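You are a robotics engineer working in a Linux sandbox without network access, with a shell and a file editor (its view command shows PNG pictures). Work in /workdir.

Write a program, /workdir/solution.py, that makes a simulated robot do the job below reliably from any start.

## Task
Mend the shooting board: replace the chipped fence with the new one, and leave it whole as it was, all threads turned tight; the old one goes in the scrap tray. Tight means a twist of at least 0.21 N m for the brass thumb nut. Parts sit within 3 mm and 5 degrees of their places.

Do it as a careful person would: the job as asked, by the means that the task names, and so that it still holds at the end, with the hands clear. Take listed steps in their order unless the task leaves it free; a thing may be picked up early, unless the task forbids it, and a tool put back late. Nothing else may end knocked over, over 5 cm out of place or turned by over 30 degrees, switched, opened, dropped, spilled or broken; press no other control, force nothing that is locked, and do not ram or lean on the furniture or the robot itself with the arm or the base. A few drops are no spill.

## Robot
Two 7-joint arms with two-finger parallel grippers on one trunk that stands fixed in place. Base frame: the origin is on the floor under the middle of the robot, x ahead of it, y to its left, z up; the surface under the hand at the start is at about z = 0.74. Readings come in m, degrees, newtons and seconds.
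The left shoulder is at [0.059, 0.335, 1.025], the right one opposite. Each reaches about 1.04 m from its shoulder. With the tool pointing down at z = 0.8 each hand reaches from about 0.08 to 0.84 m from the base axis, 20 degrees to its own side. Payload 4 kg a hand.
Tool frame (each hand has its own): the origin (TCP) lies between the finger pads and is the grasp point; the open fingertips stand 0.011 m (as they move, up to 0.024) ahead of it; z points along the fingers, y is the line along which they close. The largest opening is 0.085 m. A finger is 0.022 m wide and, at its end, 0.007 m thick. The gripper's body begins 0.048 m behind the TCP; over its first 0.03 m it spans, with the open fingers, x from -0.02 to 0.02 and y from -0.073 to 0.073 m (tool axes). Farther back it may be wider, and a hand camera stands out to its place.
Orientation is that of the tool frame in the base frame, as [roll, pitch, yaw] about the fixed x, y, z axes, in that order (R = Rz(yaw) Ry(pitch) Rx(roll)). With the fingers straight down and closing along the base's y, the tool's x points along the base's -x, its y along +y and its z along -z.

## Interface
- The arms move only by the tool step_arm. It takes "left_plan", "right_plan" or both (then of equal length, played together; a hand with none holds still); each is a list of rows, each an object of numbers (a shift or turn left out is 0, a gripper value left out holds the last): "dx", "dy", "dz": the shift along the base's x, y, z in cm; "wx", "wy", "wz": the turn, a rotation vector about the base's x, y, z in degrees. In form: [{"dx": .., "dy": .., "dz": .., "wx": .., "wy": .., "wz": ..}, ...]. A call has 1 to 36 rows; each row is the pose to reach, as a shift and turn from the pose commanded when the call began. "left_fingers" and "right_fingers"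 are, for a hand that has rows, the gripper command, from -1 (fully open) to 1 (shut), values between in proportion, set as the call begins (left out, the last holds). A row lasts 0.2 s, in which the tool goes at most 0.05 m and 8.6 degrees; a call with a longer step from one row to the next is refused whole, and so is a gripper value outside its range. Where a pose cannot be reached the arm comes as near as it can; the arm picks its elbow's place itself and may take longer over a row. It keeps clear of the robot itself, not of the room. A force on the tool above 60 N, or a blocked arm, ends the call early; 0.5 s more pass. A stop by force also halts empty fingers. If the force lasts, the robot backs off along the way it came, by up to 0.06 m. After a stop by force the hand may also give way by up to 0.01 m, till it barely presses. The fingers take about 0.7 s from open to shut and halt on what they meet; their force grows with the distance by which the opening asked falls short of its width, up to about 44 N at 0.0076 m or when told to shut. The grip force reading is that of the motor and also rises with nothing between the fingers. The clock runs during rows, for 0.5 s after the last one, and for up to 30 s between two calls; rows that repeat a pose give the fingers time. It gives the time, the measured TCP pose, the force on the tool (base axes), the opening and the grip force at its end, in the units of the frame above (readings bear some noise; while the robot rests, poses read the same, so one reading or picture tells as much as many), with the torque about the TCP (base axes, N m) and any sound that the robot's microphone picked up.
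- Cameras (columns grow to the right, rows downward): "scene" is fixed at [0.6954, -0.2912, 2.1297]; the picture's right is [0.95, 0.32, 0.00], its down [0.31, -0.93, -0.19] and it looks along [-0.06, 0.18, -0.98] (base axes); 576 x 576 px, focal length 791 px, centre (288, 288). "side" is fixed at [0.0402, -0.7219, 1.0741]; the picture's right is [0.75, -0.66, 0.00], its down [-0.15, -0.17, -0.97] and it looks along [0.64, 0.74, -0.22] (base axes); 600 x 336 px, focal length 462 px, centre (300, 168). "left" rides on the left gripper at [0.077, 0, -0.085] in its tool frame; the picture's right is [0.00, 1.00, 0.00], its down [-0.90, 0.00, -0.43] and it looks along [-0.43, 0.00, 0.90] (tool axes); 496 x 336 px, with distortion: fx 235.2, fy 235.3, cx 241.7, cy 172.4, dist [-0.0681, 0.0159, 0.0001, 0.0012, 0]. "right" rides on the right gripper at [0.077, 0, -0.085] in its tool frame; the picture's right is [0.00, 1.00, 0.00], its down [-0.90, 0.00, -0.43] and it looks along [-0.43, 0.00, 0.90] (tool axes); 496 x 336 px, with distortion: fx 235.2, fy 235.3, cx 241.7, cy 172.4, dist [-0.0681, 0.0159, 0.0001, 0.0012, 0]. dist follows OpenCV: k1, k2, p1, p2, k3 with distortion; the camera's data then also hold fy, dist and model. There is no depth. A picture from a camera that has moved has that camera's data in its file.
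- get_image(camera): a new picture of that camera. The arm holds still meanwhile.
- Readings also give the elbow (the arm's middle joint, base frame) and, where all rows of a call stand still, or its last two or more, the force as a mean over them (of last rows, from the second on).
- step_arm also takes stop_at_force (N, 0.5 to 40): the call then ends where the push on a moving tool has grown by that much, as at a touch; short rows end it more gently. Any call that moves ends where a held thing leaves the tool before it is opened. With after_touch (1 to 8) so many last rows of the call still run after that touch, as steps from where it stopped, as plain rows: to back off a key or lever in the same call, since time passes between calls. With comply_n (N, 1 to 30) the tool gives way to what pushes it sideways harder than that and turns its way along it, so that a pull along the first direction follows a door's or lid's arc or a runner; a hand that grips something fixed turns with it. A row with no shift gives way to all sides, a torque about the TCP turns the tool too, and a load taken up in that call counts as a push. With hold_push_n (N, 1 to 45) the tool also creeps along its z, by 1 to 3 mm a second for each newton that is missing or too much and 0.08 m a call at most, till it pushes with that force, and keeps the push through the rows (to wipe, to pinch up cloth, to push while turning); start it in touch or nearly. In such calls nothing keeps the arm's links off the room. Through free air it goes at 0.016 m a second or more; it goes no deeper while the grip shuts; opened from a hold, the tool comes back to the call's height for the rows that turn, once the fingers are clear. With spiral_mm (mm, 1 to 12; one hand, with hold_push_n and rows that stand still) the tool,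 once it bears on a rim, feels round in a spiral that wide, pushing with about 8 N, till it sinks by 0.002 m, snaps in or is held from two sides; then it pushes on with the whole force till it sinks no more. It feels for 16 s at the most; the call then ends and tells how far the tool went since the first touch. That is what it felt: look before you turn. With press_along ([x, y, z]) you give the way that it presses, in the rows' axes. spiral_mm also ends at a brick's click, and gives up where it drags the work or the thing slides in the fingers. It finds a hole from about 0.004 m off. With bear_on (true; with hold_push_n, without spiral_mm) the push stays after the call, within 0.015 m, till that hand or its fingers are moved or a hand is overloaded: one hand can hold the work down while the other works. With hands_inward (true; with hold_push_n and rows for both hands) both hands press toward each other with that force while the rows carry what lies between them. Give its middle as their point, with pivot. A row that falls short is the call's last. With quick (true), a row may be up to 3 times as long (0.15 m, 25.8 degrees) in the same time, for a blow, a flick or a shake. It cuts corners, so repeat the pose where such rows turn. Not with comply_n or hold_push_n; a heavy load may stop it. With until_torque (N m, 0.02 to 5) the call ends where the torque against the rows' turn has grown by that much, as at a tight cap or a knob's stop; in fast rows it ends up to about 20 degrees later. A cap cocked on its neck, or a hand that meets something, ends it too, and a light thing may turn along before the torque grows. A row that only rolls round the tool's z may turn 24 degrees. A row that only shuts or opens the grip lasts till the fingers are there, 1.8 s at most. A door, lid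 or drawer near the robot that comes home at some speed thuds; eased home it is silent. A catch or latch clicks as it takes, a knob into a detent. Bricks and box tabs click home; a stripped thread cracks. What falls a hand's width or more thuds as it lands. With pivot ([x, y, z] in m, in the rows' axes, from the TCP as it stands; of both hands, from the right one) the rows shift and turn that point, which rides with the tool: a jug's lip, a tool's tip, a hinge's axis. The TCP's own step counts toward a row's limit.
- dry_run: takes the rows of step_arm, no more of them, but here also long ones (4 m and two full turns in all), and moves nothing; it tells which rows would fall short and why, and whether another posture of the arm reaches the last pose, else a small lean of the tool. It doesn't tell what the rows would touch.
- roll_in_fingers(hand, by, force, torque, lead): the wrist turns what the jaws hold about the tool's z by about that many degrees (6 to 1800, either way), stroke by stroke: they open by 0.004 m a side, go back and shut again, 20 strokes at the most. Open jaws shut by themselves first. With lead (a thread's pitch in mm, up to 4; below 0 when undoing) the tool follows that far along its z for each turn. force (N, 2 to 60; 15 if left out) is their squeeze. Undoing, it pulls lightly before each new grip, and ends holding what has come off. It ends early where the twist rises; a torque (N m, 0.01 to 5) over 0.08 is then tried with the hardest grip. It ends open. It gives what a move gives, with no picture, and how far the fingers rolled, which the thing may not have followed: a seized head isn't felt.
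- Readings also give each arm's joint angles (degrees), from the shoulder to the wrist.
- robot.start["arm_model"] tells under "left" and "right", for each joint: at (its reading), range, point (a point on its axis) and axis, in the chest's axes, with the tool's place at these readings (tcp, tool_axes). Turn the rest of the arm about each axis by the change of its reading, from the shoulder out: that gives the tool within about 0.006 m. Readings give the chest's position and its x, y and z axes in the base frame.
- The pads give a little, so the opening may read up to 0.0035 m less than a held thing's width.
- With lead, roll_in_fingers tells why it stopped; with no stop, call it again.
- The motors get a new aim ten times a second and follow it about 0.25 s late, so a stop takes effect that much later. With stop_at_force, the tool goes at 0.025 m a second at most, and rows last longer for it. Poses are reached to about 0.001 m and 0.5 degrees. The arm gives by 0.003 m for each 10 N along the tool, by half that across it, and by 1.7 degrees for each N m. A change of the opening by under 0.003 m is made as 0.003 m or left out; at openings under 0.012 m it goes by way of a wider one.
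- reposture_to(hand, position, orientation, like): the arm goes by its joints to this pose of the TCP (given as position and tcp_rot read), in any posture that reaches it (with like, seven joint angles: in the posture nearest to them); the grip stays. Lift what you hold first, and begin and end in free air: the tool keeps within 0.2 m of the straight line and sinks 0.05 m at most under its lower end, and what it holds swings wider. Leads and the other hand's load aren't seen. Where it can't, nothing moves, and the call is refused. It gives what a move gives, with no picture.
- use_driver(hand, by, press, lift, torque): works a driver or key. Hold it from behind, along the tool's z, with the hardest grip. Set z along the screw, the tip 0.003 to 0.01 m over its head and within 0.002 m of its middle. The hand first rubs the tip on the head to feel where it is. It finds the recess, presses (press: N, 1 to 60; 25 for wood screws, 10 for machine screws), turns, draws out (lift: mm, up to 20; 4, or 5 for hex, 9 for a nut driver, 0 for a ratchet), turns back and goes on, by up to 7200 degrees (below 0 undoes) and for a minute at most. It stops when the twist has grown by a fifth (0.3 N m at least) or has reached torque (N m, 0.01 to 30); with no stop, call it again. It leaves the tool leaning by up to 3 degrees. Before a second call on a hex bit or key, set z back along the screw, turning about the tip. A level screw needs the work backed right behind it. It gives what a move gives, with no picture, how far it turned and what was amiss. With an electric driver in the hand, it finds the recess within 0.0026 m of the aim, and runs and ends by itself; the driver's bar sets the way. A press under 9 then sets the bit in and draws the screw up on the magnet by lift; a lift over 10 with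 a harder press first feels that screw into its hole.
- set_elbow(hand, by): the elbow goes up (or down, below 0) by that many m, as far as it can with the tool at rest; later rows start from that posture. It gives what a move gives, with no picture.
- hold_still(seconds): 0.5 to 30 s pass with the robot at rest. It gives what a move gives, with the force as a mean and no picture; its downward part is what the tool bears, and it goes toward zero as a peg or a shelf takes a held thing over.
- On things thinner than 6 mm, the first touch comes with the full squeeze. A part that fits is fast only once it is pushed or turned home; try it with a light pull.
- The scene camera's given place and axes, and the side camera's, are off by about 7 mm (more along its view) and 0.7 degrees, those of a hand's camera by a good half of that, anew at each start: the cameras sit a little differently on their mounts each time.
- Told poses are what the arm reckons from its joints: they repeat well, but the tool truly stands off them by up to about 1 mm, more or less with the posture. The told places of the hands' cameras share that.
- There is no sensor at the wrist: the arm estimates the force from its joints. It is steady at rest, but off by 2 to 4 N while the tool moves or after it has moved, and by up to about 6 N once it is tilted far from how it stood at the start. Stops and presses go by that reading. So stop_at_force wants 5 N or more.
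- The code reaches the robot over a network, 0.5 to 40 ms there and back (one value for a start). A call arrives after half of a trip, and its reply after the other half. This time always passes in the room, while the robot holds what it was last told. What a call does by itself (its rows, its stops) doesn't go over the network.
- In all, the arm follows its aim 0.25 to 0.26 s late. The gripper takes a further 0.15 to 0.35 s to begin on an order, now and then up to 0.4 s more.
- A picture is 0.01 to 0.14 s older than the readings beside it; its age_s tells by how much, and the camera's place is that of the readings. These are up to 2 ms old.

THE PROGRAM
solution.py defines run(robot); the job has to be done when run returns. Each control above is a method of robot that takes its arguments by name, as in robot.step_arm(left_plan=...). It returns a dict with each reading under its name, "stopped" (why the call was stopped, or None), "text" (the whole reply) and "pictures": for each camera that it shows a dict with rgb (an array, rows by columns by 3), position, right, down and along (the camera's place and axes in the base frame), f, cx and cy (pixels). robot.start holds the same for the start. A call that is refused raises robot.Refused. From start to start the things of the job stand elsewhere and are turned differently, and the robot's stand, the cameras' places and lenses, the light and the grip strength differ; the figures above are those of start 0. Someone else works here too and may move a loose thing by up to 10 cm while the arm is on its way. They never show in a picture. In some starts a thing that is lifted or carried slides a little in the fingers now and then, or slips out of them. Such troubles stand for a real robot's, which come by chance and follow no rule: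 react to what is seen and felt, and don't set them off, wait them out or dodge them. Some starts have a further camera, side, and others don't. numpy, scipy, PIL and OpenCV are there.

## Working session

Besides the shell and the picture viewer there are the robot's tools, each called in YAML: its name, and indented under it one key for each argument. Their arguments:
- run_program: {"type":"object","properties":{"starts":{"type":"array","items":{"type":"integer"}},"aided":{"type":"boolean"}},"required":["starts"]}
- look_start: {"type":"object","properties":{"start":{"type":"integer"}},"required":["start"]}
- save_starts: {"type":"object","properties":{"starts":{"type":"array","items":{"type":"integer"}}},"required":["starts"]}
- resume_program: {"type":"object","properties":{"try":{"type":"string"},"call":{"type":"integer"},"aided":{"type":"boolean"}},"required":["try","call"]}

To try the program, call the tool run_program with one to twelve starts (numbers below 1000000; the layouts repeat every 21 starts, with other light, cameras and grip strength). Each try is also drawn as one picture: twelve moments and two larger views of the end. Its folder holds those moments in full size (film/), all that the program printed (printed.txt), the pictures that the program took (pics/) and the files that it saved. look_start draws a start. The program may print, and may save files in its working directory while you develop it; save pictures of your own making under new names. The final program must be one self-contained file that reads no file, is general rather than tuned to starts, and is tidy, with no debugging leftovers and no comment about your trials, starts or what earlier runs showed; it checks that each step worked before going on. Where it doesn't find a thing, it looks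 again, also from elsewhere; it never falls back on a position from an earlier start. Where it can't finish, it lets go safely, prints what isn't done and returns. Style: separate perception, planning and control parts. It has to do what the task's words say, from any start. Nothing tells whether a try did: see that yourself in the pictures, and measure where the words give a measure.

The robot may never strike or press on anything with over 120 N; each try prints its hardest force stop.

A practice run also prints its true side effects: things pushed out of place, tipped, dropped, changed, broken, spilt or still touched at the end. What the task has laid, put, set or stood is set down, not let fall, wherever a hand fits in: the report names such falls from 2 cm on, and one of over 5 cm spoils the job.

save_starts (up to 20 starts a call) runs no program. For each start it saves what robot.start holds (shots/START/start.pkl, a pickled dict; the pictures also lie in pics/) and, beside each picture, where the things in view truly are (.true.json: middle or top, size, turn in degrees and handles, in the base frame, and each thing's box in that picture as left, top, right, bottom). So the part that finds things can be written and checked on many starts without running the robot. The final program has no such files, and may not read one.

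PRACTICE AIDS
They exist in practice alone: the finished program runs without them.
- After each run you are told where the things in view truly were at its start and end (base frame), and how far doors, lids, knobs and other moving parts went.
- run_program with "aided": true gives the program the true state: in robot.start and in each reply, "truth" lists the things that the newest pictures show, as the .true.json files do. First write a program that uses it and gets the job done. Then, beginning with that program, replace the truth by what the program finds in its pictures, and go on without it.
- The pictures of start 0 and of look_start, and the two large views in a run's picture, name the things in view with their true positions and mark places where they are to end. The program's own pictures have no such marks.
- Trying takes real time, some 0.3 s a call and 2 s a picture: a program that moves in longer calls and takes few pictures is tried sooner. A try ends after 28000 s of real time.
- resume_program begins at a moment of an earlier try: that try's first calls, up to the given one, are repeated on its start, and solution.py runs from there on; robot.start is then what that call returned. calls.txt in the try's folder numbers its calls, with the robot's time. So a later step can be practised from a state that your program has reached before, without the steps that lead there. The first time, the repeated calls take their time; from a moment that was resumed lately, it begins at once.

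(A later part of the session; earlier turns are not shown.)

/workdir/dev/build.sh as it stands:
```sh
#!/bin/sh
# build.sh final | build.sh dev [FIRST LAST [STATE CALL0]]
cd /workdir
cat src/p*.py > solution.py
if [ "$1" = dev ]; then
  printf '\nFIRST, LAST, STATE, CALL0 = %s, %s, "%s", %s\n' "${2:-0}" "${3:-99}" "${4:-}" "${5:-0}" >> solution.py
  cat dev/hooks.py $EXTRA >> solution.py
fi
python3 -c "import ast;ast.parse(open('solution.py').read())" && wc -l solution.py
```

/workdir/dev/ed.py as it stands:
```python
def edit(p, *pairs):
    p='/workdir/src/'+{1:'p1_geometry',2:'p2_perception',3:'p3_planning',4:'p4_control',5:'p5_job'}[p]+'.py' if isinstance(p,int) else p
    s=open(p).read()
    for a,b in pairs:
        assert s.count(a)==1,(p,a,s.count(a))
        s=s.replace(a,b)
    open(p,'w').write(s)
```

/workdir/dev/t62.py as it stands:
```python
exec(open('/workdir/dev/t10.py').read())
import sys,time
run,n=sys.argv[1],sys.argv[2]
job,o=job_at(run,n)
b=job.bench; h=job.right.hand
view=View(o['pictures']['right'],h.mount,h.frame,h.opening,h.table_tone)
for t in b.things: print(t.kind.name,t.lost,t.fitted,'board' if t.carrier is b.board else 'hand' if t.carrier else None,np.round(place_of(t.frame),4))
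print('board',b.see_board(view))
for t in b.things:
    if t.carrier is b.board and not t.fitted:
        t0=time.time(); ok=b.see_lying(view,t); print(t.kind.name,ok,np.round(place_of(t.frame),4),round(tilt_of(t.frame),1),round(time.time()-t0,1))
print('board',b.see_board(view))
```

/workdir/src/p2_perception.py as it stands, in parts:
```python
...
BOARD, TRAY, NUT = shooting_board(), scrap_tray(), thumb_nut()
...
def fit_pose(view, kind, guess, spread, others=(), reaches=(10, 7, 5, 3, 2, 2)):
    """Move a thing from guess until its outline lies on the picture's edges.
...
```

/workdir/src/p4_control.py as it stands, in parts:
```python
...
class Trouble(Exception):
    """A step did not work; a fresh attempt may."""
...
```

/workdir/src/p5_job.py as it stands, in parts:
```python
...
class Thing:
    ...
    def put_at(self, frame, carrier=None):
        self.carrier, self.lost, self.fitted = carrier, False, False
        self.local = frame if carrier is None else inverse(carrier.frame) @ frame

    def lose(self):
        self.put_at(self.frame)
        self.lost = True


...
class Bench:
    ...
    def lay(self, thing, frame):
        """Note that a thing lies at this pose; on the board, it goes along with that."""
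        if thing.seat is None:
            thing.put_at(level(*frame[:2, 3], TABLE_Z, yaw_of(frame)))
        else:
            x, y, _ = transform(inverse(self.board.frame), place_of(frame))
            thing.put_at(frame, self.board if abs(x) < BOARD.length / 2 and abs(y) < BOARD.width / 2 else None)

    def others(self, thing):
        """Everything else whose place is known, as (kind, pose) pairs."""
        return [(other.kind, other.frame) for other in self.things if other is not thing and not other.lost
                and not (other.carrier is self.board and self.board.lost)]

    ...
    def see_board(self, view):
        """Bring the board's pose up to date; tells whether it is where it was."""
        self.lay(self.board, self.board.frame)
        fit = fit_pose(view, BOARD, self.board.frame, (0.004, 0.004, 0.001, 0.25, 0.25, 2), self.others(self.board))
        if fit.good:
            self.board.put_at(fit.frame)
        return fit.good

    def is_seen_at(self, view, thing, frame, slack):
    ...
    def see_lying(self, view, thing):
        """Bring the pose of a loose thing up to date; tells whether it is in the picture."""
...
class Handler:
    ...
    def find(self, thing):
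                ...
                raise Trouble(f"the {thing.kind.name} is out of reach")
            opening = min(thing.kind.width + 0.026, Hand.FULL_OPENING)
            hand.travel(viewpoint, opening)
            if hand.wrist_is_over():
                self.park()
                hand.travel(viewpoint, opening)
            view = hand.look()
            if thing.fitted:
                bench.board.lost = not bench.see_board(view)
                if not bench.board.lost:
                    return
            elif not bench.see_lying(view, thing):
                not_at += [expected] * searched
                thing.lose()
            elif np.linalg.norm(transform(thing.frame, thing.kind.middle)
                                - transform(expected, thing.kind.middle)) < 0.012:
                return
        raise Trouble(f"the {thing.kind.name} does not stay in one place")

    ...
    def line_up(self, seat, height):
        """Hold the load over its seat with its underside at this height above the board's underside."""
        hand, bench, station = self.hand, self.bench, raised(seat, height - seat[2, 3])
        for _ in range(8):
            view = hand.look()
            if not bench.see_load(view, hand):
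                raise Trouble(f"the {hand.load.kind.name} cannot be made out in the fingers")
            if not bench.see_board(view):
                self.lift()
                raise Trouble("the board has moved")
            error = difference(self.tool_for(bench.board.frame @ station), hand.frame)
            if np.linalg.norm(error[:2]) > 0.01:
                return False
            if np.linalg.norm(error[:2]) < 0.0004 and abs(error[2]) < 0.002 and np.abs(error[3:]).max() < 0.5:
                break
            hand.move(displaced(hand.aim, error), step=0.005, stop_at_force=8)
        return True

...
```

View /workdir/out/a.png

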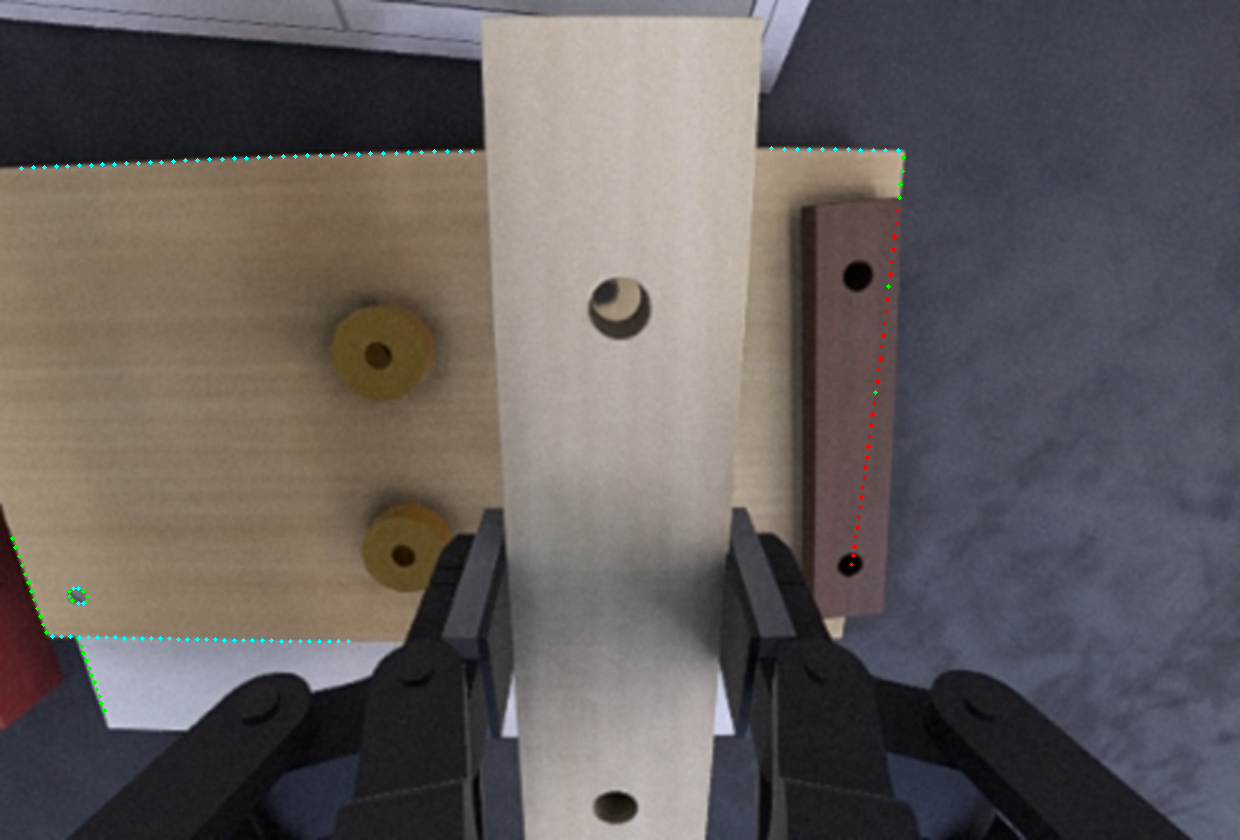

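```bash
cd /workdir && python3 - <<'E'
exec(open('/workdir/dev/ed.py').read())
edit(5,
('''        """Bring the board's pose up to date; tells whether it is where it was."""
        self.lay(self.board, self.board.frame)
        fit = fit_pose(view, BOARD, self.board.frame, (0.004, 0.004, 0.001, 0.25, 0.25, 2), self.others(self.board))
        if fit.good:
            self.board.put_at(fit.frame)
        return fit.good
''','''        """Bring the board's pose up to date; tells whether it is where it was. If not, it counts as lost."""
        board, spread = self.board, (0.004, 0.004, 0.001, 0.25, 0.25, 2)
        self.lay(board, board.frame)
        fit = fit_pose(view, BOARD, board.frame, spread, self.others(board))
        if not fit.good:    # a loose part may have shifted and now hide an edge
            for part in self.things:
                if part.carrier is board and not part.fitted:
                    self.see_lying(view, part)
            fit = fit_pose(view, BOARD, board.frame, spread, self.others(board))
        if fit.good:
            board.put_at(fit.frame)
        else:
            board.lose()
        return fit.good
'''),
('''                bench.board.lost = not bench.see_board(view)
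                if not bench.board.lost:
                    return
''','''                if bench.see_board(view):
                    return
'''),
('''        if not bench.see_board(view):
            bench.board.lost = True
            raise Trouble("the board has moved")
''','''        if not bench.see_board(view):
            raise Trouble("the board has moved")
'''))
E
python3 dev/t62.py 047_start130 349 | tail -6; cat src/p3_planning.py src/p4_control.py
```

```text
thumb nut False False board [0.6508 0.0347 0.7724]
board True
clamping bar True [ 0.6218 -0.1171  0.7727] 0.0 0.0
thumb nut True [0.5775 0.0354 0.7727] 0.0 0.0
thumb nut True [0.6476 0.0359 0.7727] 0.0 0.0
board True


# ======================================================================================================
# Planning
# ======================================================================================================
# A hand's heading is the direction of its camera side. It is kept near the direction away from the
# shoulder, where the last joint has room both ways. Leaning tips the fingers toward the heading, which
# brings the wrist back within reach. A grip is the tool's pose in the frame of what it holds.

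CLEAR_Z = TABLE_Z + 0.107    # nothing on the board stands higher
GRIP_DEPTH = 0.016           # from the TCP to the middle of what the pads touch
GRIP_SINK = 0.009            # how far the fingertips reach below a thing's middle, where there is room
LEANS = (0, 8, 15, 25, -20, 40, 55, 68)


def tool_pose(point, heading, lean=0.0):
    """The tool pointing down with its grip at point."""
    return level(*point, heading) @ spin("y", -lean) @ spin("x", 180) @ pose((0, 0, -GRIP_DEPTH))


def heading_of(tool):
    return bearing(tool[:, 1]) + 90


def tool_round(point, heading, lean, width, sink=GRIP_SINK):
    """The tool pose with the pads on both sides of a point and their lowest corner sink below it."""
    reach = (fingertip(width) - GRIP_DEPTH) * np.cos(np.radians(lean)) + 0.011 * np.sin(np.radians(abs(lean)))
    return tool_pose(point + UP * (reach - sink), heading, lean)


@functools.lru_cache(maxsize=None)
def _hand_points(millimetres):
    body = [Slab(oblong(0.04, 0.146), -0.078, -0.048), Slab(oblong(0.08, 0.1), -0.14, -0.078),
            Slab(oblong(0.1, 0.1), -0.3, -0.14), Slab(rectangle(0.04, 0.1, -0.045, 0.045), -0.11, -0.07)]
    grids = []
    for slabs, spacing in ((finger_slabs(millimetres / 1000), 0.008), (body[:1], 0.01), (body[1:], 0.025)):
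        for slab in slabs:
            ticks = [np.linspace(low, high, int(np.ceil((high - low) / spacing)) + 1)
                     for low, high in zip(slab.corners.min(axis=0), slab.corners.max(axis=0))]
            grids.append(np.stack(np.meshgrid(*ticks), axis=-1).reshape(-1, 3))
    return np.vstack(grids)


def hand_points(*openings):
    """Points that fill the fingers at these openings, the gripper's body and its camera, in the tool frame."""
    return np.vstack([_hand_points(round(opening * 1000)) for opening in openings])


class Arm:
    """What one arm can reach."""

    def __init__(self, start, name):
        model = start["arm_model"][name]
        chest = pose(start["chest position"])
        chest[:3, :3] = np.array(start["chest axes"]).T
        self.shoulder, elbow, wrist = transform(chest, model["point"])[[1, 3, 5]]
        self.span = np.linalg.norm(elbow - self.shoulder) + np.linalg.norm(wrist - elbow) - 0.02
        self.wrist_to_tcp = np.linalg.norm(transform(chest, model["tcp"]) - wrist)
        self.roll_sign = -np.sign(np.dot(model["axis"][6], model["tool_axes"][2]))

    def reaches(self, tool):
        wrist = transform(tool, (0, 0, -self.wrist_to_tcp))
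        across = max(0.0, 0.15 - wrist[1] * np.sign(self.shoulder[1]))    # the trunk is in the way there
        return wrist[0] > 0.15 + min(0.8 * across, 0.2) and 0.3 < np.linalg.norm(wrist - self.shoulder) <= self.span

    def can_work(self, tool):
        """Whether the arm can come down to this pose with room to spare in its last joint."""
        return abs(self.twist(tool)) < 155 and self.reaches(tool) and self.reaches(raised(tool, 0.06))

    def within_reach(self, tool):
        """The tool pose, leant toward the shoulder as far as is needed to reach it with room to rise."""
        axis = spin("z", self.azimuth(tool))[:3, 1]
        leant = (displaced(tool, np.concatenate([np.zeros(3), -angle * axis])) for angle in range(40))
        return next((other for other in leant if self.reaches(raised(other, 0.04))), tool)

    def azimuth(self, frame):
        return bearing(place_of(frame) - self.shoulder)

    def twist(self, tool):
        """How far the hand is turned from the direction away from the shoulder."""
        return wrap(heading_of(tool) - self.azimuth(tool))

    def handiest(self, kind, frame, grip):
        """Of the poses in which a thing looks the same as at frame, the one that twists the wrist least."""
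        twist = self.twist(frame @ grip)
        period = kind.period or (0 if abs(frame[2, 2]) > 0.99 else 360)
        turn = spin("z", (wrap(twist, period) if period else 0.0) - twist)
        return turned_about(frame, kind.middle, turn @ pose(-place_of(frame)) @ frame)

    def viewpoint(self, kind, frame, distance):
        """A tool pose that points at a thing from this distance, or from as near as the arm gets."""
        azimuth = self.azimuth(frame)
        along = azimuth + wrap(yaw_of(frame) - azimuth, 180) if kind.period else azimuth
        stances = [(along, lean, 0) for lean in (0, 8, 15, 25)] + [(azimuth, lean, 0) for lean in (15, 25, 40)]
        stances += [(azimuth, 55, farther) for farther in (0, 0.05, 0.1, 0.2)]
        tools = (tool_pose(transform(frame, kind.middle), heading, lean) @ pose((0, 0, -distance - farther))
                 for heading, lean, farther in stances)
        return next((tool for tool in tools if self.reaches(tool)), None)

    def strokes_for(self, frame):
        """The lean and grip for turning a nut at this pose, and how far the hand can swing either way."""
        for lean in (0, 15, 25):
            grip = tool_round(NUT.middle, 0, lean, NUT.width)
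            middle = self.handiest(NUT, frame, grip)
            swings = [swing for swing in range(45, 121, 5)
                      if self.reaches(raised(middle, 0.01) @ spin("z", swing) @ grip)]
            if swings and self.can_work(middle @ grip):
                return lean, grip, max(swings)
        return None


def has_room(arm, tool, width, terrain, margin=0.002, gap=0.002):
    """Whether a hand that holds something this wide can come down to within gap of this pose and let go there."""
    return arm.can_work(tool) and terrain.rise_for(transform(tool, hand_points(width + 0.01)), margin) < gap


def tool_to_place(arm, kind, frame, grip, width, terrain, gap=0.002):
    """A tool pose that sets a held thing down at this pose or at one that looks the same; None if there is none."""
    tools = (place @ grip for place in (arm.handiest(kind, frame, grip), frame))
    return next((tool for tool in tools if has_room(arm, tool, width, terrain, gap=gap)), None)


class Grasp:
    """A way to take a thing: the tool's pose and lean, and the grip it gives once the thing is squeezed to frame.

    The fingers come down with opening, meet the thing at span and end at width.
    """

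    def __init__(self, tool, lean, openings, frame, awkwardness):
        self.tool, self.lean, self.awkwardness = tool, lean, awkwardness
        self.opening, self.span, self.width = openings
        self.grip = inverse(frame) @ tool


def sides_to_grip(arm, kind, frame):
    """Headings with which the fingers close on a thing's sides, each with its pose and width once squeezed."""
    if kind is NUT and abs(frame[2, 2]) > 0.99:
        tilt = spin("y", 0 if frame[2, 2] > 0 else 180)
        return [(heading, turned_about(frame, kind.middle, spin("z", heading) @ tilt), kind.width)
                for heading in arm.azimuth(frame) + np.arange(-120, 121, 15)]
    heading, width = bearing(frame[:, 2]), kind.width
    if kind is not NUT:
        heading, pitch, roll = Rotation.from_matrix(frame[:3, :3]).as_euler("ZYX", degrees=True)
        roll = round(roll / 90) * 90
        frame = turned_about(frame, kind.middle, spin("z", heading) @ spin("y", pitch) @ spin("x", roll))
        width = kind.height if roll % 180 else kind.width
    return [(heading, frame, width), (heading + 180, frame, width)]


def grasps(arm, kind, frame, terrain):
    """The ways in which a thing can be taken where it lies. Deep, upright grips about its middle are handiest.

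    A block on its side is taken higher up, so that the fingers stay off the table when it is leant over.
    """
    shares, leans = ((0, 0.12, -0.12), LEANS) if kind is NUT else ((0, 0.12, -0.12, 0.27, -0.27), LEANS[:-1])
    for (slack, cramp), share, lean, (heading, squeezed, width) in itertools.product(
            ((0.018, 0), (0.008, 2)), shares, leans, sides_to_grip(arm, kind, frame)):
        point = transform(squeezed, kind.middle + (share * kind.length, 0, 0)) + UP * (kind.width - width) / 2
        tool = tool_round(point, heading, lean, width)
        if arm.can_work(tool):
            span = np.ptp(transform(frame, kind.shape.corners) @ tool[:3, 1])
            rise = max(0.0, terrain.rise_for(transform(tool, hand_points(span + slack, width)), 0.0015) + 0.0025)
            if rise <= GRIP_SINK:
                awkwardness = abs(arm.twist(tool)) / 70 + abs(share) * 12 + abs(lean) / 20 + rise / 0.002 + cramp
                yield Grasp(raised(tool, rise), lean, (span + slack, span, width), squeezed, awkwardness)


def better_attitudes(kind, frame):
    """Attitudes in which to set a thing down, best first, so that it is no worse off than at frame.

    A nut comes upright by quarter turns. A block on its side is leant over until it falls flat.
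    """
    if kind is NUT:
        return [spin("y", tilt) for tilt in (0, 90, 180) if tilt < tilt_of(frame) + 50]
    return [spin("x", roll + flip) for roll in (0, 25, -25, 50, -50) for flip in (0, 180)]


def free_spots(kind, terrain, board, wish):
    """Level poses on the deck or on the table before it, nearest to a point first, with room around them."""
    offsets = np.mgrid[-30:31, -40:41].reshape(2, -1).T * 0.015
    footing = np.column_stack([oblong(max(0.8 * kind.length, 0.05), 0.05), np.zeros(4)])
    for x, y in wish[:2] + offsets[np.argsort(np.linalg.norm(offsets, axis=1))]:
        z = terrain.heights([(x, y)])[0]
        spot = level(x, y, z, yaw_of(board))
        if 0.29 < x - kind.length / 2 and x + kind.length / 2 < board[0, 3] + 0.13 and abs(y - board[1, 3]) < 0.42 \
                and min(z - TABLE_Z, abs(z - TABLE_Z - BOARD_TOP)) < 0.003 \
                and terrain.heights(transform(spot, footing)).min() > z - 0.002 \
                and terrain.rise_for(transform(spot, kind.shape.points), 0.02) < 0.002:
            yield spot


def turning_spots(arm, terrain, spots):
    """Those spots, each with a heading, at which the hand can lean far enough to give a nut a quarter turn."""
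    for spot in spots:
        for twist in (60, 90, 30, -60):
            station = level(*place_of(spot), arm.azimuth(spot) + twist)
            if all(has_room(arm, station @ tool_round(UP * 0.014, 0, lean, NUT.width), 0.045, terrain, 0.02)
                   for lean in (-20, 70, 25)):
                yield station
                break


def drag_for(arm, kind, frame, terrain):
    """A tool pose with the shut fingers on a thing's top, and a shift that takes it to where it can be gripped."""
    top = np.append(transform(frame, kind.middle)[:2], transform(frame, kind.shape.corners)[:, 2].max())
    headings = [heading for heading, _, _ in sides_to_grip(arm, kind, frame)] + [arm.azimuth(frame)]
    tools = (tool_round(top, heading, lean, 0, 0) for lean in (0, 15, 25, 40, 55) for heading in headings)
    tool = next((tool for tool in tools if has_room(arm, tool, -0.01, terrain, 0.001)), None)
    for distance, angle in itertools.product((0.04, 0.08, 0.2), range(0, 360, 30)) if tool is not None else ():
        shift = spin("z", arm.azimuth(frame) + 180 + angle)[:3, 0] * distance
        way = [displaced(frame, shift * share) for share in (0.2, 0.6, 1)]
        if all(abs(terrain.rise_for(transform(place, kind.shape.points), -0.002)) < 0.006 for place in way) \
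                and all(any(grasps(arm, kind, place, terrain)) for place in way[1:]):
            return tool, shift
    return None


def straight_path(start, goal, step=0.04, turn_step=8.0, swing=None):
    """Tool poses along a line; swing is the change of heading where the short way round is not meant."""
    if swing is None:
        swing = wrap(heading_of(goal) - heading_of(start))
    rest = difference(displaced(goal, [0, 0, 0, 0, 0, -swing]), start)
    rows = int(np.ceil(max(np.linalg.norm(rest[:3]) / step,
                           (abs(swing) + np.linalg.norm(rest[3:])) / turn_step, 1)))
    return [displaced(displaced(start, rest * share), [0, 0, 0, 0, 0, swing * share])
            for share in np.arange(1, rows + 1) / rows]


def arched_path(stations, needs, sag):
    """Tool poses that follow stations, rising in steps to the heights that these need and sinking after them.

    With sag they keep as low as the lower end; without, no lower than the stations.
    """
    needs = np.maximum(needs, min(stations[0][2, 3], stations[-1][2, 3]))
    needs = np.minimum(np.maximum.accumulate(needs), np.maximum.accumulate(needs[::-1])[::-1])
    path = [stations[0]]
    for before, after, need in zip(stations, stations[1:], np.maximum(needs[:-1], needs[1:])):
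        corner, end = (raised(tool, need - tool[2, 3]) if sag or need > tool[2, 3] else tool
                       for tool in (before, after))
        if abs(corner[2, 3] - path[-1][2, 3]) > 0.005:
            path += straight_path(path[-1], corner, 0.02)
        path += straight_path(path[-1], end, 0.045, 8.4)
    return path[1:]


def screw_path(start, centre, angle, rise=0.0, turn_step=8.0):
    """Tool poses that turn by angle about the upright through centre, rising evenly."""
    rows = max(1, int(np.ceil(abs(angle) / turn_step)))
    return [level(centre[0], centre[1], rise * share, angle * share) @ pose((-centre[0], -centre[1], 0)) @ start
            for share in np.arange(1, rows + 1) / rows]


def spiral_path(start, radius, pitch=0.0005, step=0.0007):
    """Tool poses in a widening spiral at one height, with small twists, to find holes by feel."""
    path = []
    for row in range(1, int(np.pi * radius ** 2 / pitch / step) + 2):
        angle = np.sqrt(4 * np.pi * row * step / pitch)
        size = pitch * angle / (2 * np.pi)
        twist = np.degrees(size / STUD_SPAN) * np.sin(row)
        path.append(displaced(start, np.array([size * np.cos(angle), size * np.sin(angle), 0, 0, 0, twist])))
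    return path + [start]


# ======================================================================================================
# Control
# ======================================================================================================

class Trouble(Exception):
    """A step did not work; a fresh attempt may."""


class FellShort(Trouble):
    """A hand did not get to the end of its way."""


class Hand:
    """One arm with its gripper and camera. frame is the measured tool pose, aim the commanded one.

    surroundings(thing) gives the terrain without that thing.
    """

    ROW_KEYS = ("dx", "dy", "dz", "wx", "wy", "wz")
    FULL_OPENING = 0.085
    BERTH = 0.016

    def __init__(self, robot, name, surroundings):
        self.robot, self.name, self.surroundings = robot, name, surroundings
        self.arm = Arm(robot.start, name)
        self._read(robot.start)
        self.aim = self.frame
        self.mount, self.calibrated, self.table_tone = np.eye(4), False, None
        self.load, self.width = None, 0.0

    def _read(self, reply):
        def reading(key):
            return reply[f"{self.name}_{key}"]

        self.frame = pose(reading("position"), Rotation.from_euler("xyz", reading("tcp_rot"), degrees=True))
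        self.opening, self.joints = reading("opening"), np.array(reading("joint angles"))
        self.force, self.torque = np.array(reading("force")), np.array(reading("ft_torque"))

    def look(self):
        picture = self.robot.get_image(camera=self.name)["pictures"][self.name]
        view = View(picture, self.mount, self.frame, self.opening, self.table_tone)
        self.table_tone = view.table_tone
        return view

    def holds(self):
        return self.opening > self.width - 0.004

    def presses(self):
        return np.linalg.norm(self.force) > 8

    def wrist_is_over(self):
        """Whether the wrist has swung into its mirror posture, in which the last joint has little room."""
        return self.joints[5] < 0

    def lag(self):
        """How far the tool stays above where it was sent."""
        return self.frame[2, 3] - self.aim[2, 3]

    def relaxed(self):
        """The commanded pose, moved sideways to where the tool is."""
        return displaced(self.aim, difference(self.frame, self.aim)[:3] * (1, 1, 0))

    def follow(self, path, opening=None, **options):
        """Run along a path of tool poses. Returns False if the move ended early or fell short."""
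        if opening is not None:
            options[f"{self.name}_fingers"] = float(np.clip(1 - 2 * opening / self.FULL_OPENING, -1, 1))
        finished = True
        while path and finished:
            part, path = path[:36], path[36:]
            rows = [dict(zip(self.ROW_KEYS, map(float, difference(frame, self.aim) * np.repeat([100, 1], 3))))
                    for frame in part]
            reply = self.robot.step_arm(**{f"{self.name}_plan": rows}, **options)
            self._read(reply)
            finished = not reply["stopped"] and is_near(self.frame, part[-1], 0.008, 5)
            held_back = not reply["stopped"] and self.presses()
            self.aim = part[-1] if finished or held_back else self._stop_on([self.aim] + part)
        if self.load is not None and not self.holds():
            dropped, self.load = self.load, None
            dropped.lose()
            raise Trouble(f"the {dropped.kind.name} left the fingers")
        return finished

    def _stop_on(self, path):
        """After a stop the commanded pose lies on the path, as far along as the tool got."""
        def distance(frame):
            return np.linalg.norm(difference(frame, self.frame) * np.repeat([1, 0.001], 3))

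        end = min(range(len(path)), key=lambda index: distance(path[index]))
        nearby = [displaced(path[end], difference(neighbour, path[end]) * share)
                  for neighbour in path[max(end - 1, 0):end + 2] for share in np.linspace(0, 1, 21)]
        nearest = min(nearby, key=distance)
        return nearest if distance(nearest) < 0.003 else self.frame

    def move(self, goal, step=0.04, **options):
        return self.follow(straight_path(self.aim, goal, step) + [goal], **options)

    def set_fingers(self, opening):
        self.follow([self.aim], opening)

    def back_off(self, distance):
        self.move(self.aim @ pose((0, 0, -distance)), step=0.015)

    def _clearing(self, opening=None):
        """A function that tells how far a tool pose must rise for the hand and its load to pass over things.

        A long load gets more room, since an end of it may dip.
        """
        terrain, load = self.surroundings(self.load), self.load
        bodies = [(hand_points(self.opening, opening or self.opening), self.BERTH)]
        if load is not None:
            bodies.append((transform(load.local, load.kind.shape.points), self.BERTH + 0.1 * load.kind.length))
        return lambda tool: max(terrain.rise_for(transform(tool, points), self.BERTH) + room for points, room in bodies)

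    def above(self, tool, opening=None):
        """The tool pose, raised if need be so that the hand and its load are clear of everything."""
        return raised(tool, max(0.0, self._clearing(opening)(tool)))

    def travel(self, goal, opening=None):
        """Go as near above goal as is clear, over everything between, turning the way the last joint allows.

        A load is carried low, so that it cannot fall far; the empty hand goes high on all but short ways.
        In the free air at the end, aim is set right by the measured pose.
        """
        by_joint = self.arm.azimuth(self.aim) + self.arm.roll_sign * self.joints[6]
        heading = by_joint + wrap(heading_of(self.aim) - by_joint)
        swing = self.arm.azimuth(goal) + self.arm.twist(goal) - heading
        rise_for, goal, loaded = self._clearing(opening), self.above(goal, opening), self.load is not None
        line = straight_path(self.aim, goal, 0.02 if loaded else 0.04, swing=swing)
        stations = [self.aim, *map(self.arm.within_reach, line[:-1]), goal]
        needs = np.array([tool[2, 3] + rise_for(tool) for tool in stations])
        if not loaded and np.linalg.norm(difference(goal, self.aim)[:2]) > 0.05:
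            needs = np.maximum(needs, CLEAR_Z + fingertip(0))
        path = arched_path(stations, needs, sag=loaded)
        if not self.follow(path + straight_path(path[-1], goal, 0.02), opening) or self.presses():
            if self.presses():
                self.move(displaced(self.frame, 0.025 * self.force / np.linalg.norm(self.force)), step=0.01)
            raise FellShort(f"the {self.name} hand did not get to where it was sent")
        self.aim = displaced(goal, difference(self.frame, goal) * (0.5 if is_near(self.frame, goal, 0.003, 2) else 1))

    def unwind(self, goal, joints):
        """Rise well clear of the table and go to goal by the joints, into the posture nearest to these angles."""
        self.move(raised(self.aim, goal[2, 3] - self.aim[2, 3]))
        if self.frame[2, 3] < CLEAR_Z + 0.08:
            raise FellShort(f"the {self.name} hand cannot rise")
        orientation = Rotation.from_matrix(goal[:3, :3]).as_euler("xyz", degrees=True)
        self._read(self.robot.reposture_to(hand=self.name, position=place_of(goal).tolist(),
                                           orientation=orientation.tolist(), like=list(joints)))
        self.aim = self.frame

    def grip(self, width, span=0.0):
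        """Close the fingers; tells whether something this wide, or as wide as span at most, is between them."""
        self.width = width
        self.set_fingers(0.0)
        return self.holds() and self.opening < max(width, span) + 0.003

    def release(self):
        """Open the fingers a little; what they held then lies where it is."""
        if self.load is not None:
            self.load.put_at(self.load.frame)
            self.load = None
        self.set_fingers(max(self.width, self.opening) + 0.011)

    def ease_down(self, depth):
        """Go down in small steps so that nothing is pressed hard. Returns False if the way is blocked."""
        floor = self.aim[2, 3] - depth
        while self.aim[2, 3] > floor + 1e-6:
            self.follow([raised(self.aim, -min(0.0015, self.aim[2, 3] - floor))])
            if self.lag() > 0.0017:
                return False
        return True

    def touch_down(self, floor):
        """Go down, to the pose floor at most, until the hand is borne up; tells whether it is.

        The force reading alone can stop the hand in mid-air, so the touch is proved by small steps.
        """
        self.move(floor, step=0.003, stop_at_force=6)
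        return not self.ease_down(self.aim[2, 3] - floor[2, 3] + 0.003)

    def feel_round(self, radius):
        """Move in a spiral while pressing lightly, until the load sinks; tells whether it did."""
        height, path = self.frame[2, 3], spiral_path(raised(self.aim, self.lag() - 0.0027), radius)
        for index in range(0, len(path), 5):
            self.follow(path[index:index + 5])
            if self.frame[2, 3] < height - 0.001:
                self.follow([self.relaxed()])
                return True
        return False

    def comes_up(self):
        """Pull gently; tells whether the load follows. If it does not, the pull is taken off again."""
        start, height = self.relaxed(), self.frame[2, 3]
        self.move(raised(start, 0.004 + self.lag()), step=0.002)
        if self.frame[2, 3] - height > 0.002:
            return True
        self.move(start)
        return False
```

```bash
cd /workdir && cat src/p1_geometry.py; sed -n 285,312p src/p5_job.py; cat dev/x_inject.py dev/hooks.py
```

```text
"""Mend a shooting board: swap its chipped fence for the new one and tighten the thumb nuts again.

The file has five parts: geometry, perception (pictures to poses), planning (poses to hand paths),
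control (hand paths to robot calls) and the job itself. Lengths are in metres, angles in degrees.
"""
import contextlib
import functools
import itertools

import cv2
import numpy as np
from scipy.optimize import least_squares
from scipy.spatial import ConvexHull
from scipy.spatial.transform import Rotation

# ======================================================================================================
# Geometry
# ======================================================================================================
# A pose is a 4 x 4 matrix. A thing's frame lies in the middle of its underside, z up, x along a fence.

TABLE_Z = 0.74
UP = np.array([0.0, 0.0, 1.0])


def pose(position=(0, 0, 0), rotation=None):
    matrix = np.eye(4)
    matrix[:3, 3] = position
    if rotation is not None:
        matrix[:3, :3] = rotation.as_matrix()
    return matrix


def spin(axis, angle):
    return pose(rotation=Rotation.from_euler(axis, angle, degrees=True))


def level(x, y, z, yaw=0.0):
    return pose((x, y, z)) @ spin("z", yaw)


def inverse(frame):
    return np.linalg.inv(frame)


def place_of(frame):
    return frame[:3, 3].copy()


def tilt_of(frame):
    return np.degrees(np.arccos(np.clip(frame[2, 2], -1, 1)))


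def bearing(direction):
    return np.degrees(np.arctan2(direction[1], direction[0]))


def yaw_of(frame):
    return bearing(frame[:, 0])


def wrap(angle, period=360.0):
    return (angle + period / 2) % period - period / 2


def transform(frame, points):
    return np.asarray(points) @ frame[:3, :3].T + frame[:3, 3]


def difference(frame, origin):
    """Shift and rotation vector, in base axes, that lead from origin to frame."""
    turn = Rotation.from_matrix(frame[:3, :3] @ origin[:3, :3].T).as_rotvec(degrees=True)
    return np.concatenate([frame[:3, 3] - origin[:3, 3], turn])


def is_near(frame, other, distance, angle=180):
    step = difference(frame, other)
    return np.linalg.norm(step[:3]) < distance and np.linalg.norm(step[3:]) <= angle


def displaced(frame, step):
    """The frame after a shift and a turn about its own origin, both in base axes."""
    moved = frame.copy()
    moved[:3, 3] += step[:3]
    if len(step) == 6:
        moved[:3, :3] = Rotation.from_rotvec(step[3:], degrees=True).as_matrix() @ frame[:3, :3]
    return moved


def raised(frame, height):
    return displaced(frame, UP * height)


def rectangle(x0, x1, y0, y1):
    return np.array([[x0, y0], [x1, y0], [x1, y1], [x0, y1]])


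def oblong(length, width):
    return rectangle(-length / 2, length / 2, -width / 2, width / 2)


def circle(radius, centre=(0, 0), corners=24):
    angles = np.linspace(0, 2 * np.pi, corners, endpoint=False)
    return np.column_stack([np.cos(angles), np.sin(angles)]) * radius + centre


def turned_about(frame, point, rotation):
    """A frame with this rotation in which a point, given in the frame's own axes, stays where it is."""
    return pose(transform(frame, point)) @ rotation @ pose(-np.asarray(point))


def pivot_of(start, end, angle):
    """The point, seen from above, about which a turn by angle leads from one pose to the other."""
    turn = spin("z", angle)[:2, :2]
    return np.linalg.solve(np.eye(2) - turn, end[:2, 3] - turn @ start[:2, 3])


def half_planes(polygon):
    """Outward normals and offsets of the sides of a counter-clockwise convex polygon."""
    outward = (np.roll(polygon, -1, axis=0) - polygon)[:, ::-1] * (1, -1)
    outward /= np.linalg.norm(outward, axis=1)[:, None]
    return outward, (outward * polygon).sum(axis=1)


class Slab:
    """An upright convex prism. One without a colour is a bore or a mark, of which only the rims show.

    weight is how much its edges count when it is looked for in a picture.
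    """

    def __init__(self, polygon, bottom, top, colour=None, weight=1.0):
        self.polygon, self.bottom, self.top, self.colour, self.weight = polygon, bottom, top, colour, weight
        self.corners = np.array([(*corner, z) for z in (bottom, top) for corner in polygon])
        outward, offsets = half_planes(polygon)
        self.normals = np.vstack([np.column_stack([outward, np.zeros(len(outward))]), UP, -UP])
        self.offsets = np.concatenate([offsets, [top, -bottom]])

    def edges(self):
        """Each edge's start and run, the normals of the two faces that meet in it and their runs from it."""
        count, rise = len(self.polygon), UP * (self.top - self.bottom)
        feet, breadth = self.corners[:count], np.ptp(self.polygon, axis=0).min()
        for index, foot in enumerate(feet):
            run, side = feet[(index + 1) % count] - foot, self.normals[index]
            for start, cap, wall in ((foot, -UP, rise), (foot + rise, UP, -rise)):
                yield start, run, (cap, side if self.colour else cap), (-side * breadth, wall)
            if self.colour:
                yield foot, rise, (self.normals[(index - 1) % count], side), (feet[index - 1] - foot, run)

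    def blocks(self, eye, points, margin):
        """Which lines of sight from eye to points pass through the slab, grown by margin."""
        rate = (points - eye) @ self.normals.T
        rate[np.abs(rate) < 1e-12] = 1e-12
        crossing = (self.offsets + margin - self.normals @ eye) / rate
        enter = np.where(rate < 0, crossing, 0.0).max(axis=1)
        leave = np.where(rate > 0, crossing, 1.0).min(axis=1)
        return np.maximum(enter, 0.0) < np.minimum(leave, 1.0)


class Shape:
    """Slabs, with points sampled along their edges."""

    def __init__(self, slabs, spacing):
        self.solids = [slab for slab in slabs if slab.colour]
        self.corners = np.vstack([slab.corners for slab in self.solids])
        samples = []
        for slab in slabs:
            for start, run, faces, spans in slab.edges():
                length = np.linalg.norm(run)
                count = max(1, round(length / spacing))
                samples += [(start + run * (index + 0.5) / count, run / length, faces, spans, slab.weight,
                             slab.colour or "") for index in range(count)]
        self.points, self.tangents, self.faces, self.spans, self.weights, self.colours = map(np.array, zip(*samples))
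        self.sharp = (self.faces[:, 0] * self.faces[:, 1]).sum(axis=1) < 0.5
        self.rounded = ~self.sharp & (self.colours != "")

    def blocks(self, frame, eye, points, margin):
        to_local = inverse(frame)
        eye, points = transform(to_local, eye), transform(to_local, points)
        return np.any([slab.blocks(eye, points, margin) for slab in self.solids], axis=0)


class Terrain:
    """The heights of the table and of things on it, given as (kind, pose) pairs, as seen from above."""

    def __init__(self, things):
        self.plateaus = []
        for kind, frame in things:
            for slab in kind.shape.solids:
                corners = transform(frame, slab.corners)
                flat = np.unique(corners[:, :2].round(4), axis=0)
                outline = flat[ConvexHull(flat).vertices]
                self.plateaus.append((flat.min(axis=0), flat.max(axis=0), *half_planes(outline), corners[:, 2].max()))

    def heights(self, points, margin=0.0):
        """The greatest height within margin of each point."""
        flat, heights = np.asarray(points)[:, :2], np.full(len(points), TABLE_Z)
        for low, high, outward, offsets, top in self.plateaus:
            near = np.flatnonzero(((flat > low - margin) & (flat < high + margin)).all(axis=1))
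            near = near[(flat[near] @ outward.T < offsets + margin).all(axis=1)]
            heights[near] = np.maximum(heights[near], top)
        return heights

    def rise_for(self, points, margin):
        """How far points must rise to be above everything within margin; negative if they are."""
        return (self.heights(points, margin) - points[:, 2]).max()
            raise Trouble(f"the fingers did not close on the {part.kind.name}")
        askew = hand.opening > grasp.width + 0.003
        local = inverse(hand.frame) @ (part.frame if askew else grasp.tool @ inverse(grasp.grip))
        local[1, 3] -= transform(local, part.kind.middle)[1]
        if part.kind is NUT and is_near(part.frame, self.bench.board.frame @ part.seat, 0.012) and not hand.comes_up():
            hand.release()
            hand.back_off(0.03)
            self.bench.seat(part, THREAD)
            raise Trouble("the nut is on its thread")
        part.put_at(hand.frame @ local, hand)
        hand.load, self.snags = part, []
        self.lift()
        if askew:
            raise Trouble(f"the {part.kind.name} is held by its corners")

    def lift(self):
        """Raise the load straight up until it is seen to be clear of everything near it."""
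        hand, part = self.hand, self.hand.load
        start = raised(hand.relaxed(), max(0.0, hand.lag()))
        hand.follow([start])
        for extra in (0, 0.01, 0.01):
            if not hand.move(hand.above(raised(hand.aim, extra)), step=0.005, stop_at_force=12):
                hand.move(start, step=0.005, stop_at_force=15)
                hand.release()
                hand.back_off(0.03)
                raise Trouble(f"the {part.kind.name} sticks")
            if self.bench.see_load(hand.look(), hand) and hand.above(hand.aim)[2, 3] < hand.aim[2, 3] + 0.005:
                return

import zlib
_INJ = {}
_f2 = Hand.follow
def _inject(self, path, opening=None, **o):
    R = self.robot
    if 'rng' not in _INJ: _INJ['rng'] = np.random.default_rng(zlib.crc32(R.start['pictures']['scene']['rgb'].tobytes()))
    rng = _INJ['rng']
    who = [f.name for f in traceback.extract_stack()[-2:-5:-1]]
    if self.load is not None and (who[0] == 'travel' and len(path) > 3 and rng.random() < 0.42 or who[:2] == ['move', 'lift'] and rng.random() < 0.08) and _INJ.get(id(self.load), 0) < 3:
        _INJ[id(self.load)] = _INJ.get(id(self.load), 0) + 1
        k = int(rng.integers(1, len(path))) if len(path) > 1 else 1
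        load = self.load
        if k > 1 and not _f2(self, path[:k - 1], **o): return False
        _log('#### injected drop of', load.kind.name, who)
        self.load = None
        _f2(self, path[k - 1:k + 2], self.width + 0.02)
        load.lose()
        raise Trouble('INJECTED ' + load.kind.name)
    return _f2(self, path, opening, **o)
Hand.follow = _inject


# ---------------- development hooks ----------------
import pickle, sys, time as _time, traceback
_LOG = open('log.txt', 'w', buffering=1)
def _log(*a): print(*a, file=_LOG)
def _r(v, n=1): return np.round(np.asarray(v, float), n).tolist()
_MM = np.repeat([1e3, 1], 3)
class _Rec:
    def __init__(s, robot):
        s._robot = robot; s.start = robot.start; s.Refused = robot.Refused; s.n = CALL0; s.last = robot.start; s.truth = []; s.job = None
    def step_arm(s, **kw):
        s.n += 1
        o = s._robot.step_arm(**kw); s.last = o; return o
    def reposture_to(s, **kw):
        s.n += 1
        o = s._robot.reposture_to(**kw); s.last = o; _log(f'{s.n:4d} REPOSTURE', o['text'][:150].replace('\n', ' '), o[kw['hand'] + '_joint angles']); return o
    def get_image(s, **kw):
        s.n += 1
        o = s._robot.get_image(**kw); s.truth = o.get('truth', [])
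        pickle.dump((o, s.last, _state(s.job)), open(f'p{s.n:04d}_{kw["camera"]}.pkl', 'wb'))
        _log(f'{s.n:4d} PIC', kw['camera'], ' '.join(f"{t['name'].split()[-1] if 'fence' not in t['name'] else t['name'][:3]}{_r(np.array(t['centre'])*1e3,0)}/{t['yaw']:.0f}/{t['tilt']}".replace('.0','').replace(' ','') for t in s.truth if 'centre' in t and 'leaf' not in t['name']))
        return o
def _state(job):
    H = (job.left.hand, job.right.hand)
    car = {id(job.bench.board): 'board', id(H[0]): 'left', id(H[1]): 'right'}
    return dict(things=[(car.get(id(t.carrier)), t.local, t.lost, t.fitted) for t in job.bench.things],
                hands={h.name: (h.aim, h.mount, h.calibrated, None if h.load is None else job.bench.things.index(h.load), h.width) for h in H})
def _restore(job, st):
    car = {'board': job.bench.board, 'left': job.left.hand, 'right': job.right.hand, None: None}
    for t, (c, l, lost, fitted) in zip(job.bench.things, st['things']): t.carrier, t.local, t.lost, t.fitted = car[c], l, lost, fitted
    for h in (job.left.hand, job.right.hand):
        h.aim, h.mount, h.calibrated, i, h.width = st['hands'][h.name]; h.load = None if i is None else job.bench.things[i]
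_follow = Hand.follow
def _f(self, path, opening=None, **o):
    who = '<'.join(f.name for f in traceback.extract_stack()[-2:-5:-1])
    try: return _follow(self, path, opening, **o)
    finally:
        R = self.robot; L = R.last; h = self.name
        _log(f"{R.n:4d} {L['time']:.0f}s {h[0]} {who} n{len(path)} p{_r(place_of(self.frame)*1e3)} h{heading_of(self.frame):.0f} e{_r(difference(self.frame, self.aim)*_MM)} F{_r(self.force)} Tz{self.torque[2]} o{self.opening*1e3:.1f}/{L[h+'_gripper_force']:.0f} q{[int(q) for q in L[h+'_joint angles']]}".replace(', ', ','), L.get('heard') or '', (L['stopped'] or '')[:110])
Hand.follow = _f
_fit = fit_pose
def fit_pose(view, kind, guess, spread, others=(), **k):
    F = _fit(view, kind, guess, spread, others, **k)
    who = traceback.extract_stack()[-2].name
    if not who.startswith('<') and who != 'discover':
        _log(f"       fit {who} {_fs(kind, F)} d{_r(difference(F.frame, guess)*_MM)}".replace(', ', ','))
    return F
def _fs(kind, F):
    if F.frame is None: return kind.name + ' none'
    return f"{kind.name} s{F.support:.2f} c{F.colour:.2f}/{F.spill:.2f} m{_r(transform(F.frame, UP*kind.height/2)*1e3)} y{yaw_of(F.frame):.1f} t{tilt_of(F.frame):.0f}".replace(', ', ',')
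_disc = discover
def discover(view, kind, others, *a):
    t = _time.time(); F = _disc(view, kind, others, *(() if globals().get("NOHINT") else a)); _log(f"       discover {_fs(kind, F)} {_time.time()-t:.1f}s"); return F
_cal = calibrate_mount
def calibrate_mount(*a):
    m, b, mis = _cal(*a); _log('       mount', _r(difference(m, np.eye(4))*_MM, 2), _r(place_of(b)*1e3), round(yaw_of(b), 2), 'misfit', round(mis, 1)); return m, b, mis
_attempt = Job.attempt
def _a(self, step):
    R = self.robot
    def wrapped():
        pickle.dump(_state(self), open(f'state{R.n:04d}.pkl', 'wb'))
        name = next((n for n, s in self._steps if s == step), 'other')
        _log(f'==== {name} at call {R.n} t={R.last["time"]:.0f} real={_time.time()-_T0:.0f}')
        try: return step()
        except Exception as e: _log('!!!!', repr(e)); raise
    return _attempt(self, wrapped)
Job.attempt = _a
_T0 = _time.time()
def run(robot):
    R = _Rec(robot); job = R.job = Job(R)
    if STATE: _restore(job, pickle.load(open(STATE, 'rb')) if 'state' in STATE else pickle.load(open(STATE, 'rb'))[2])
    job._steps = job.steps()[FIRST:LAST]
    job.steps = lambda: list(job._steps)
    (globals().get('special') or Job.run)(job)
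    print('sim', R.last['time'], 'calls', R.n, 'real', round(_time.time() - _T0))
```

```bash
cd /workdir && cp -r src old/src_049 && EXTRA=dev/x_inject.py dev/build.sh dev
```

```text
1923 solution.py
```

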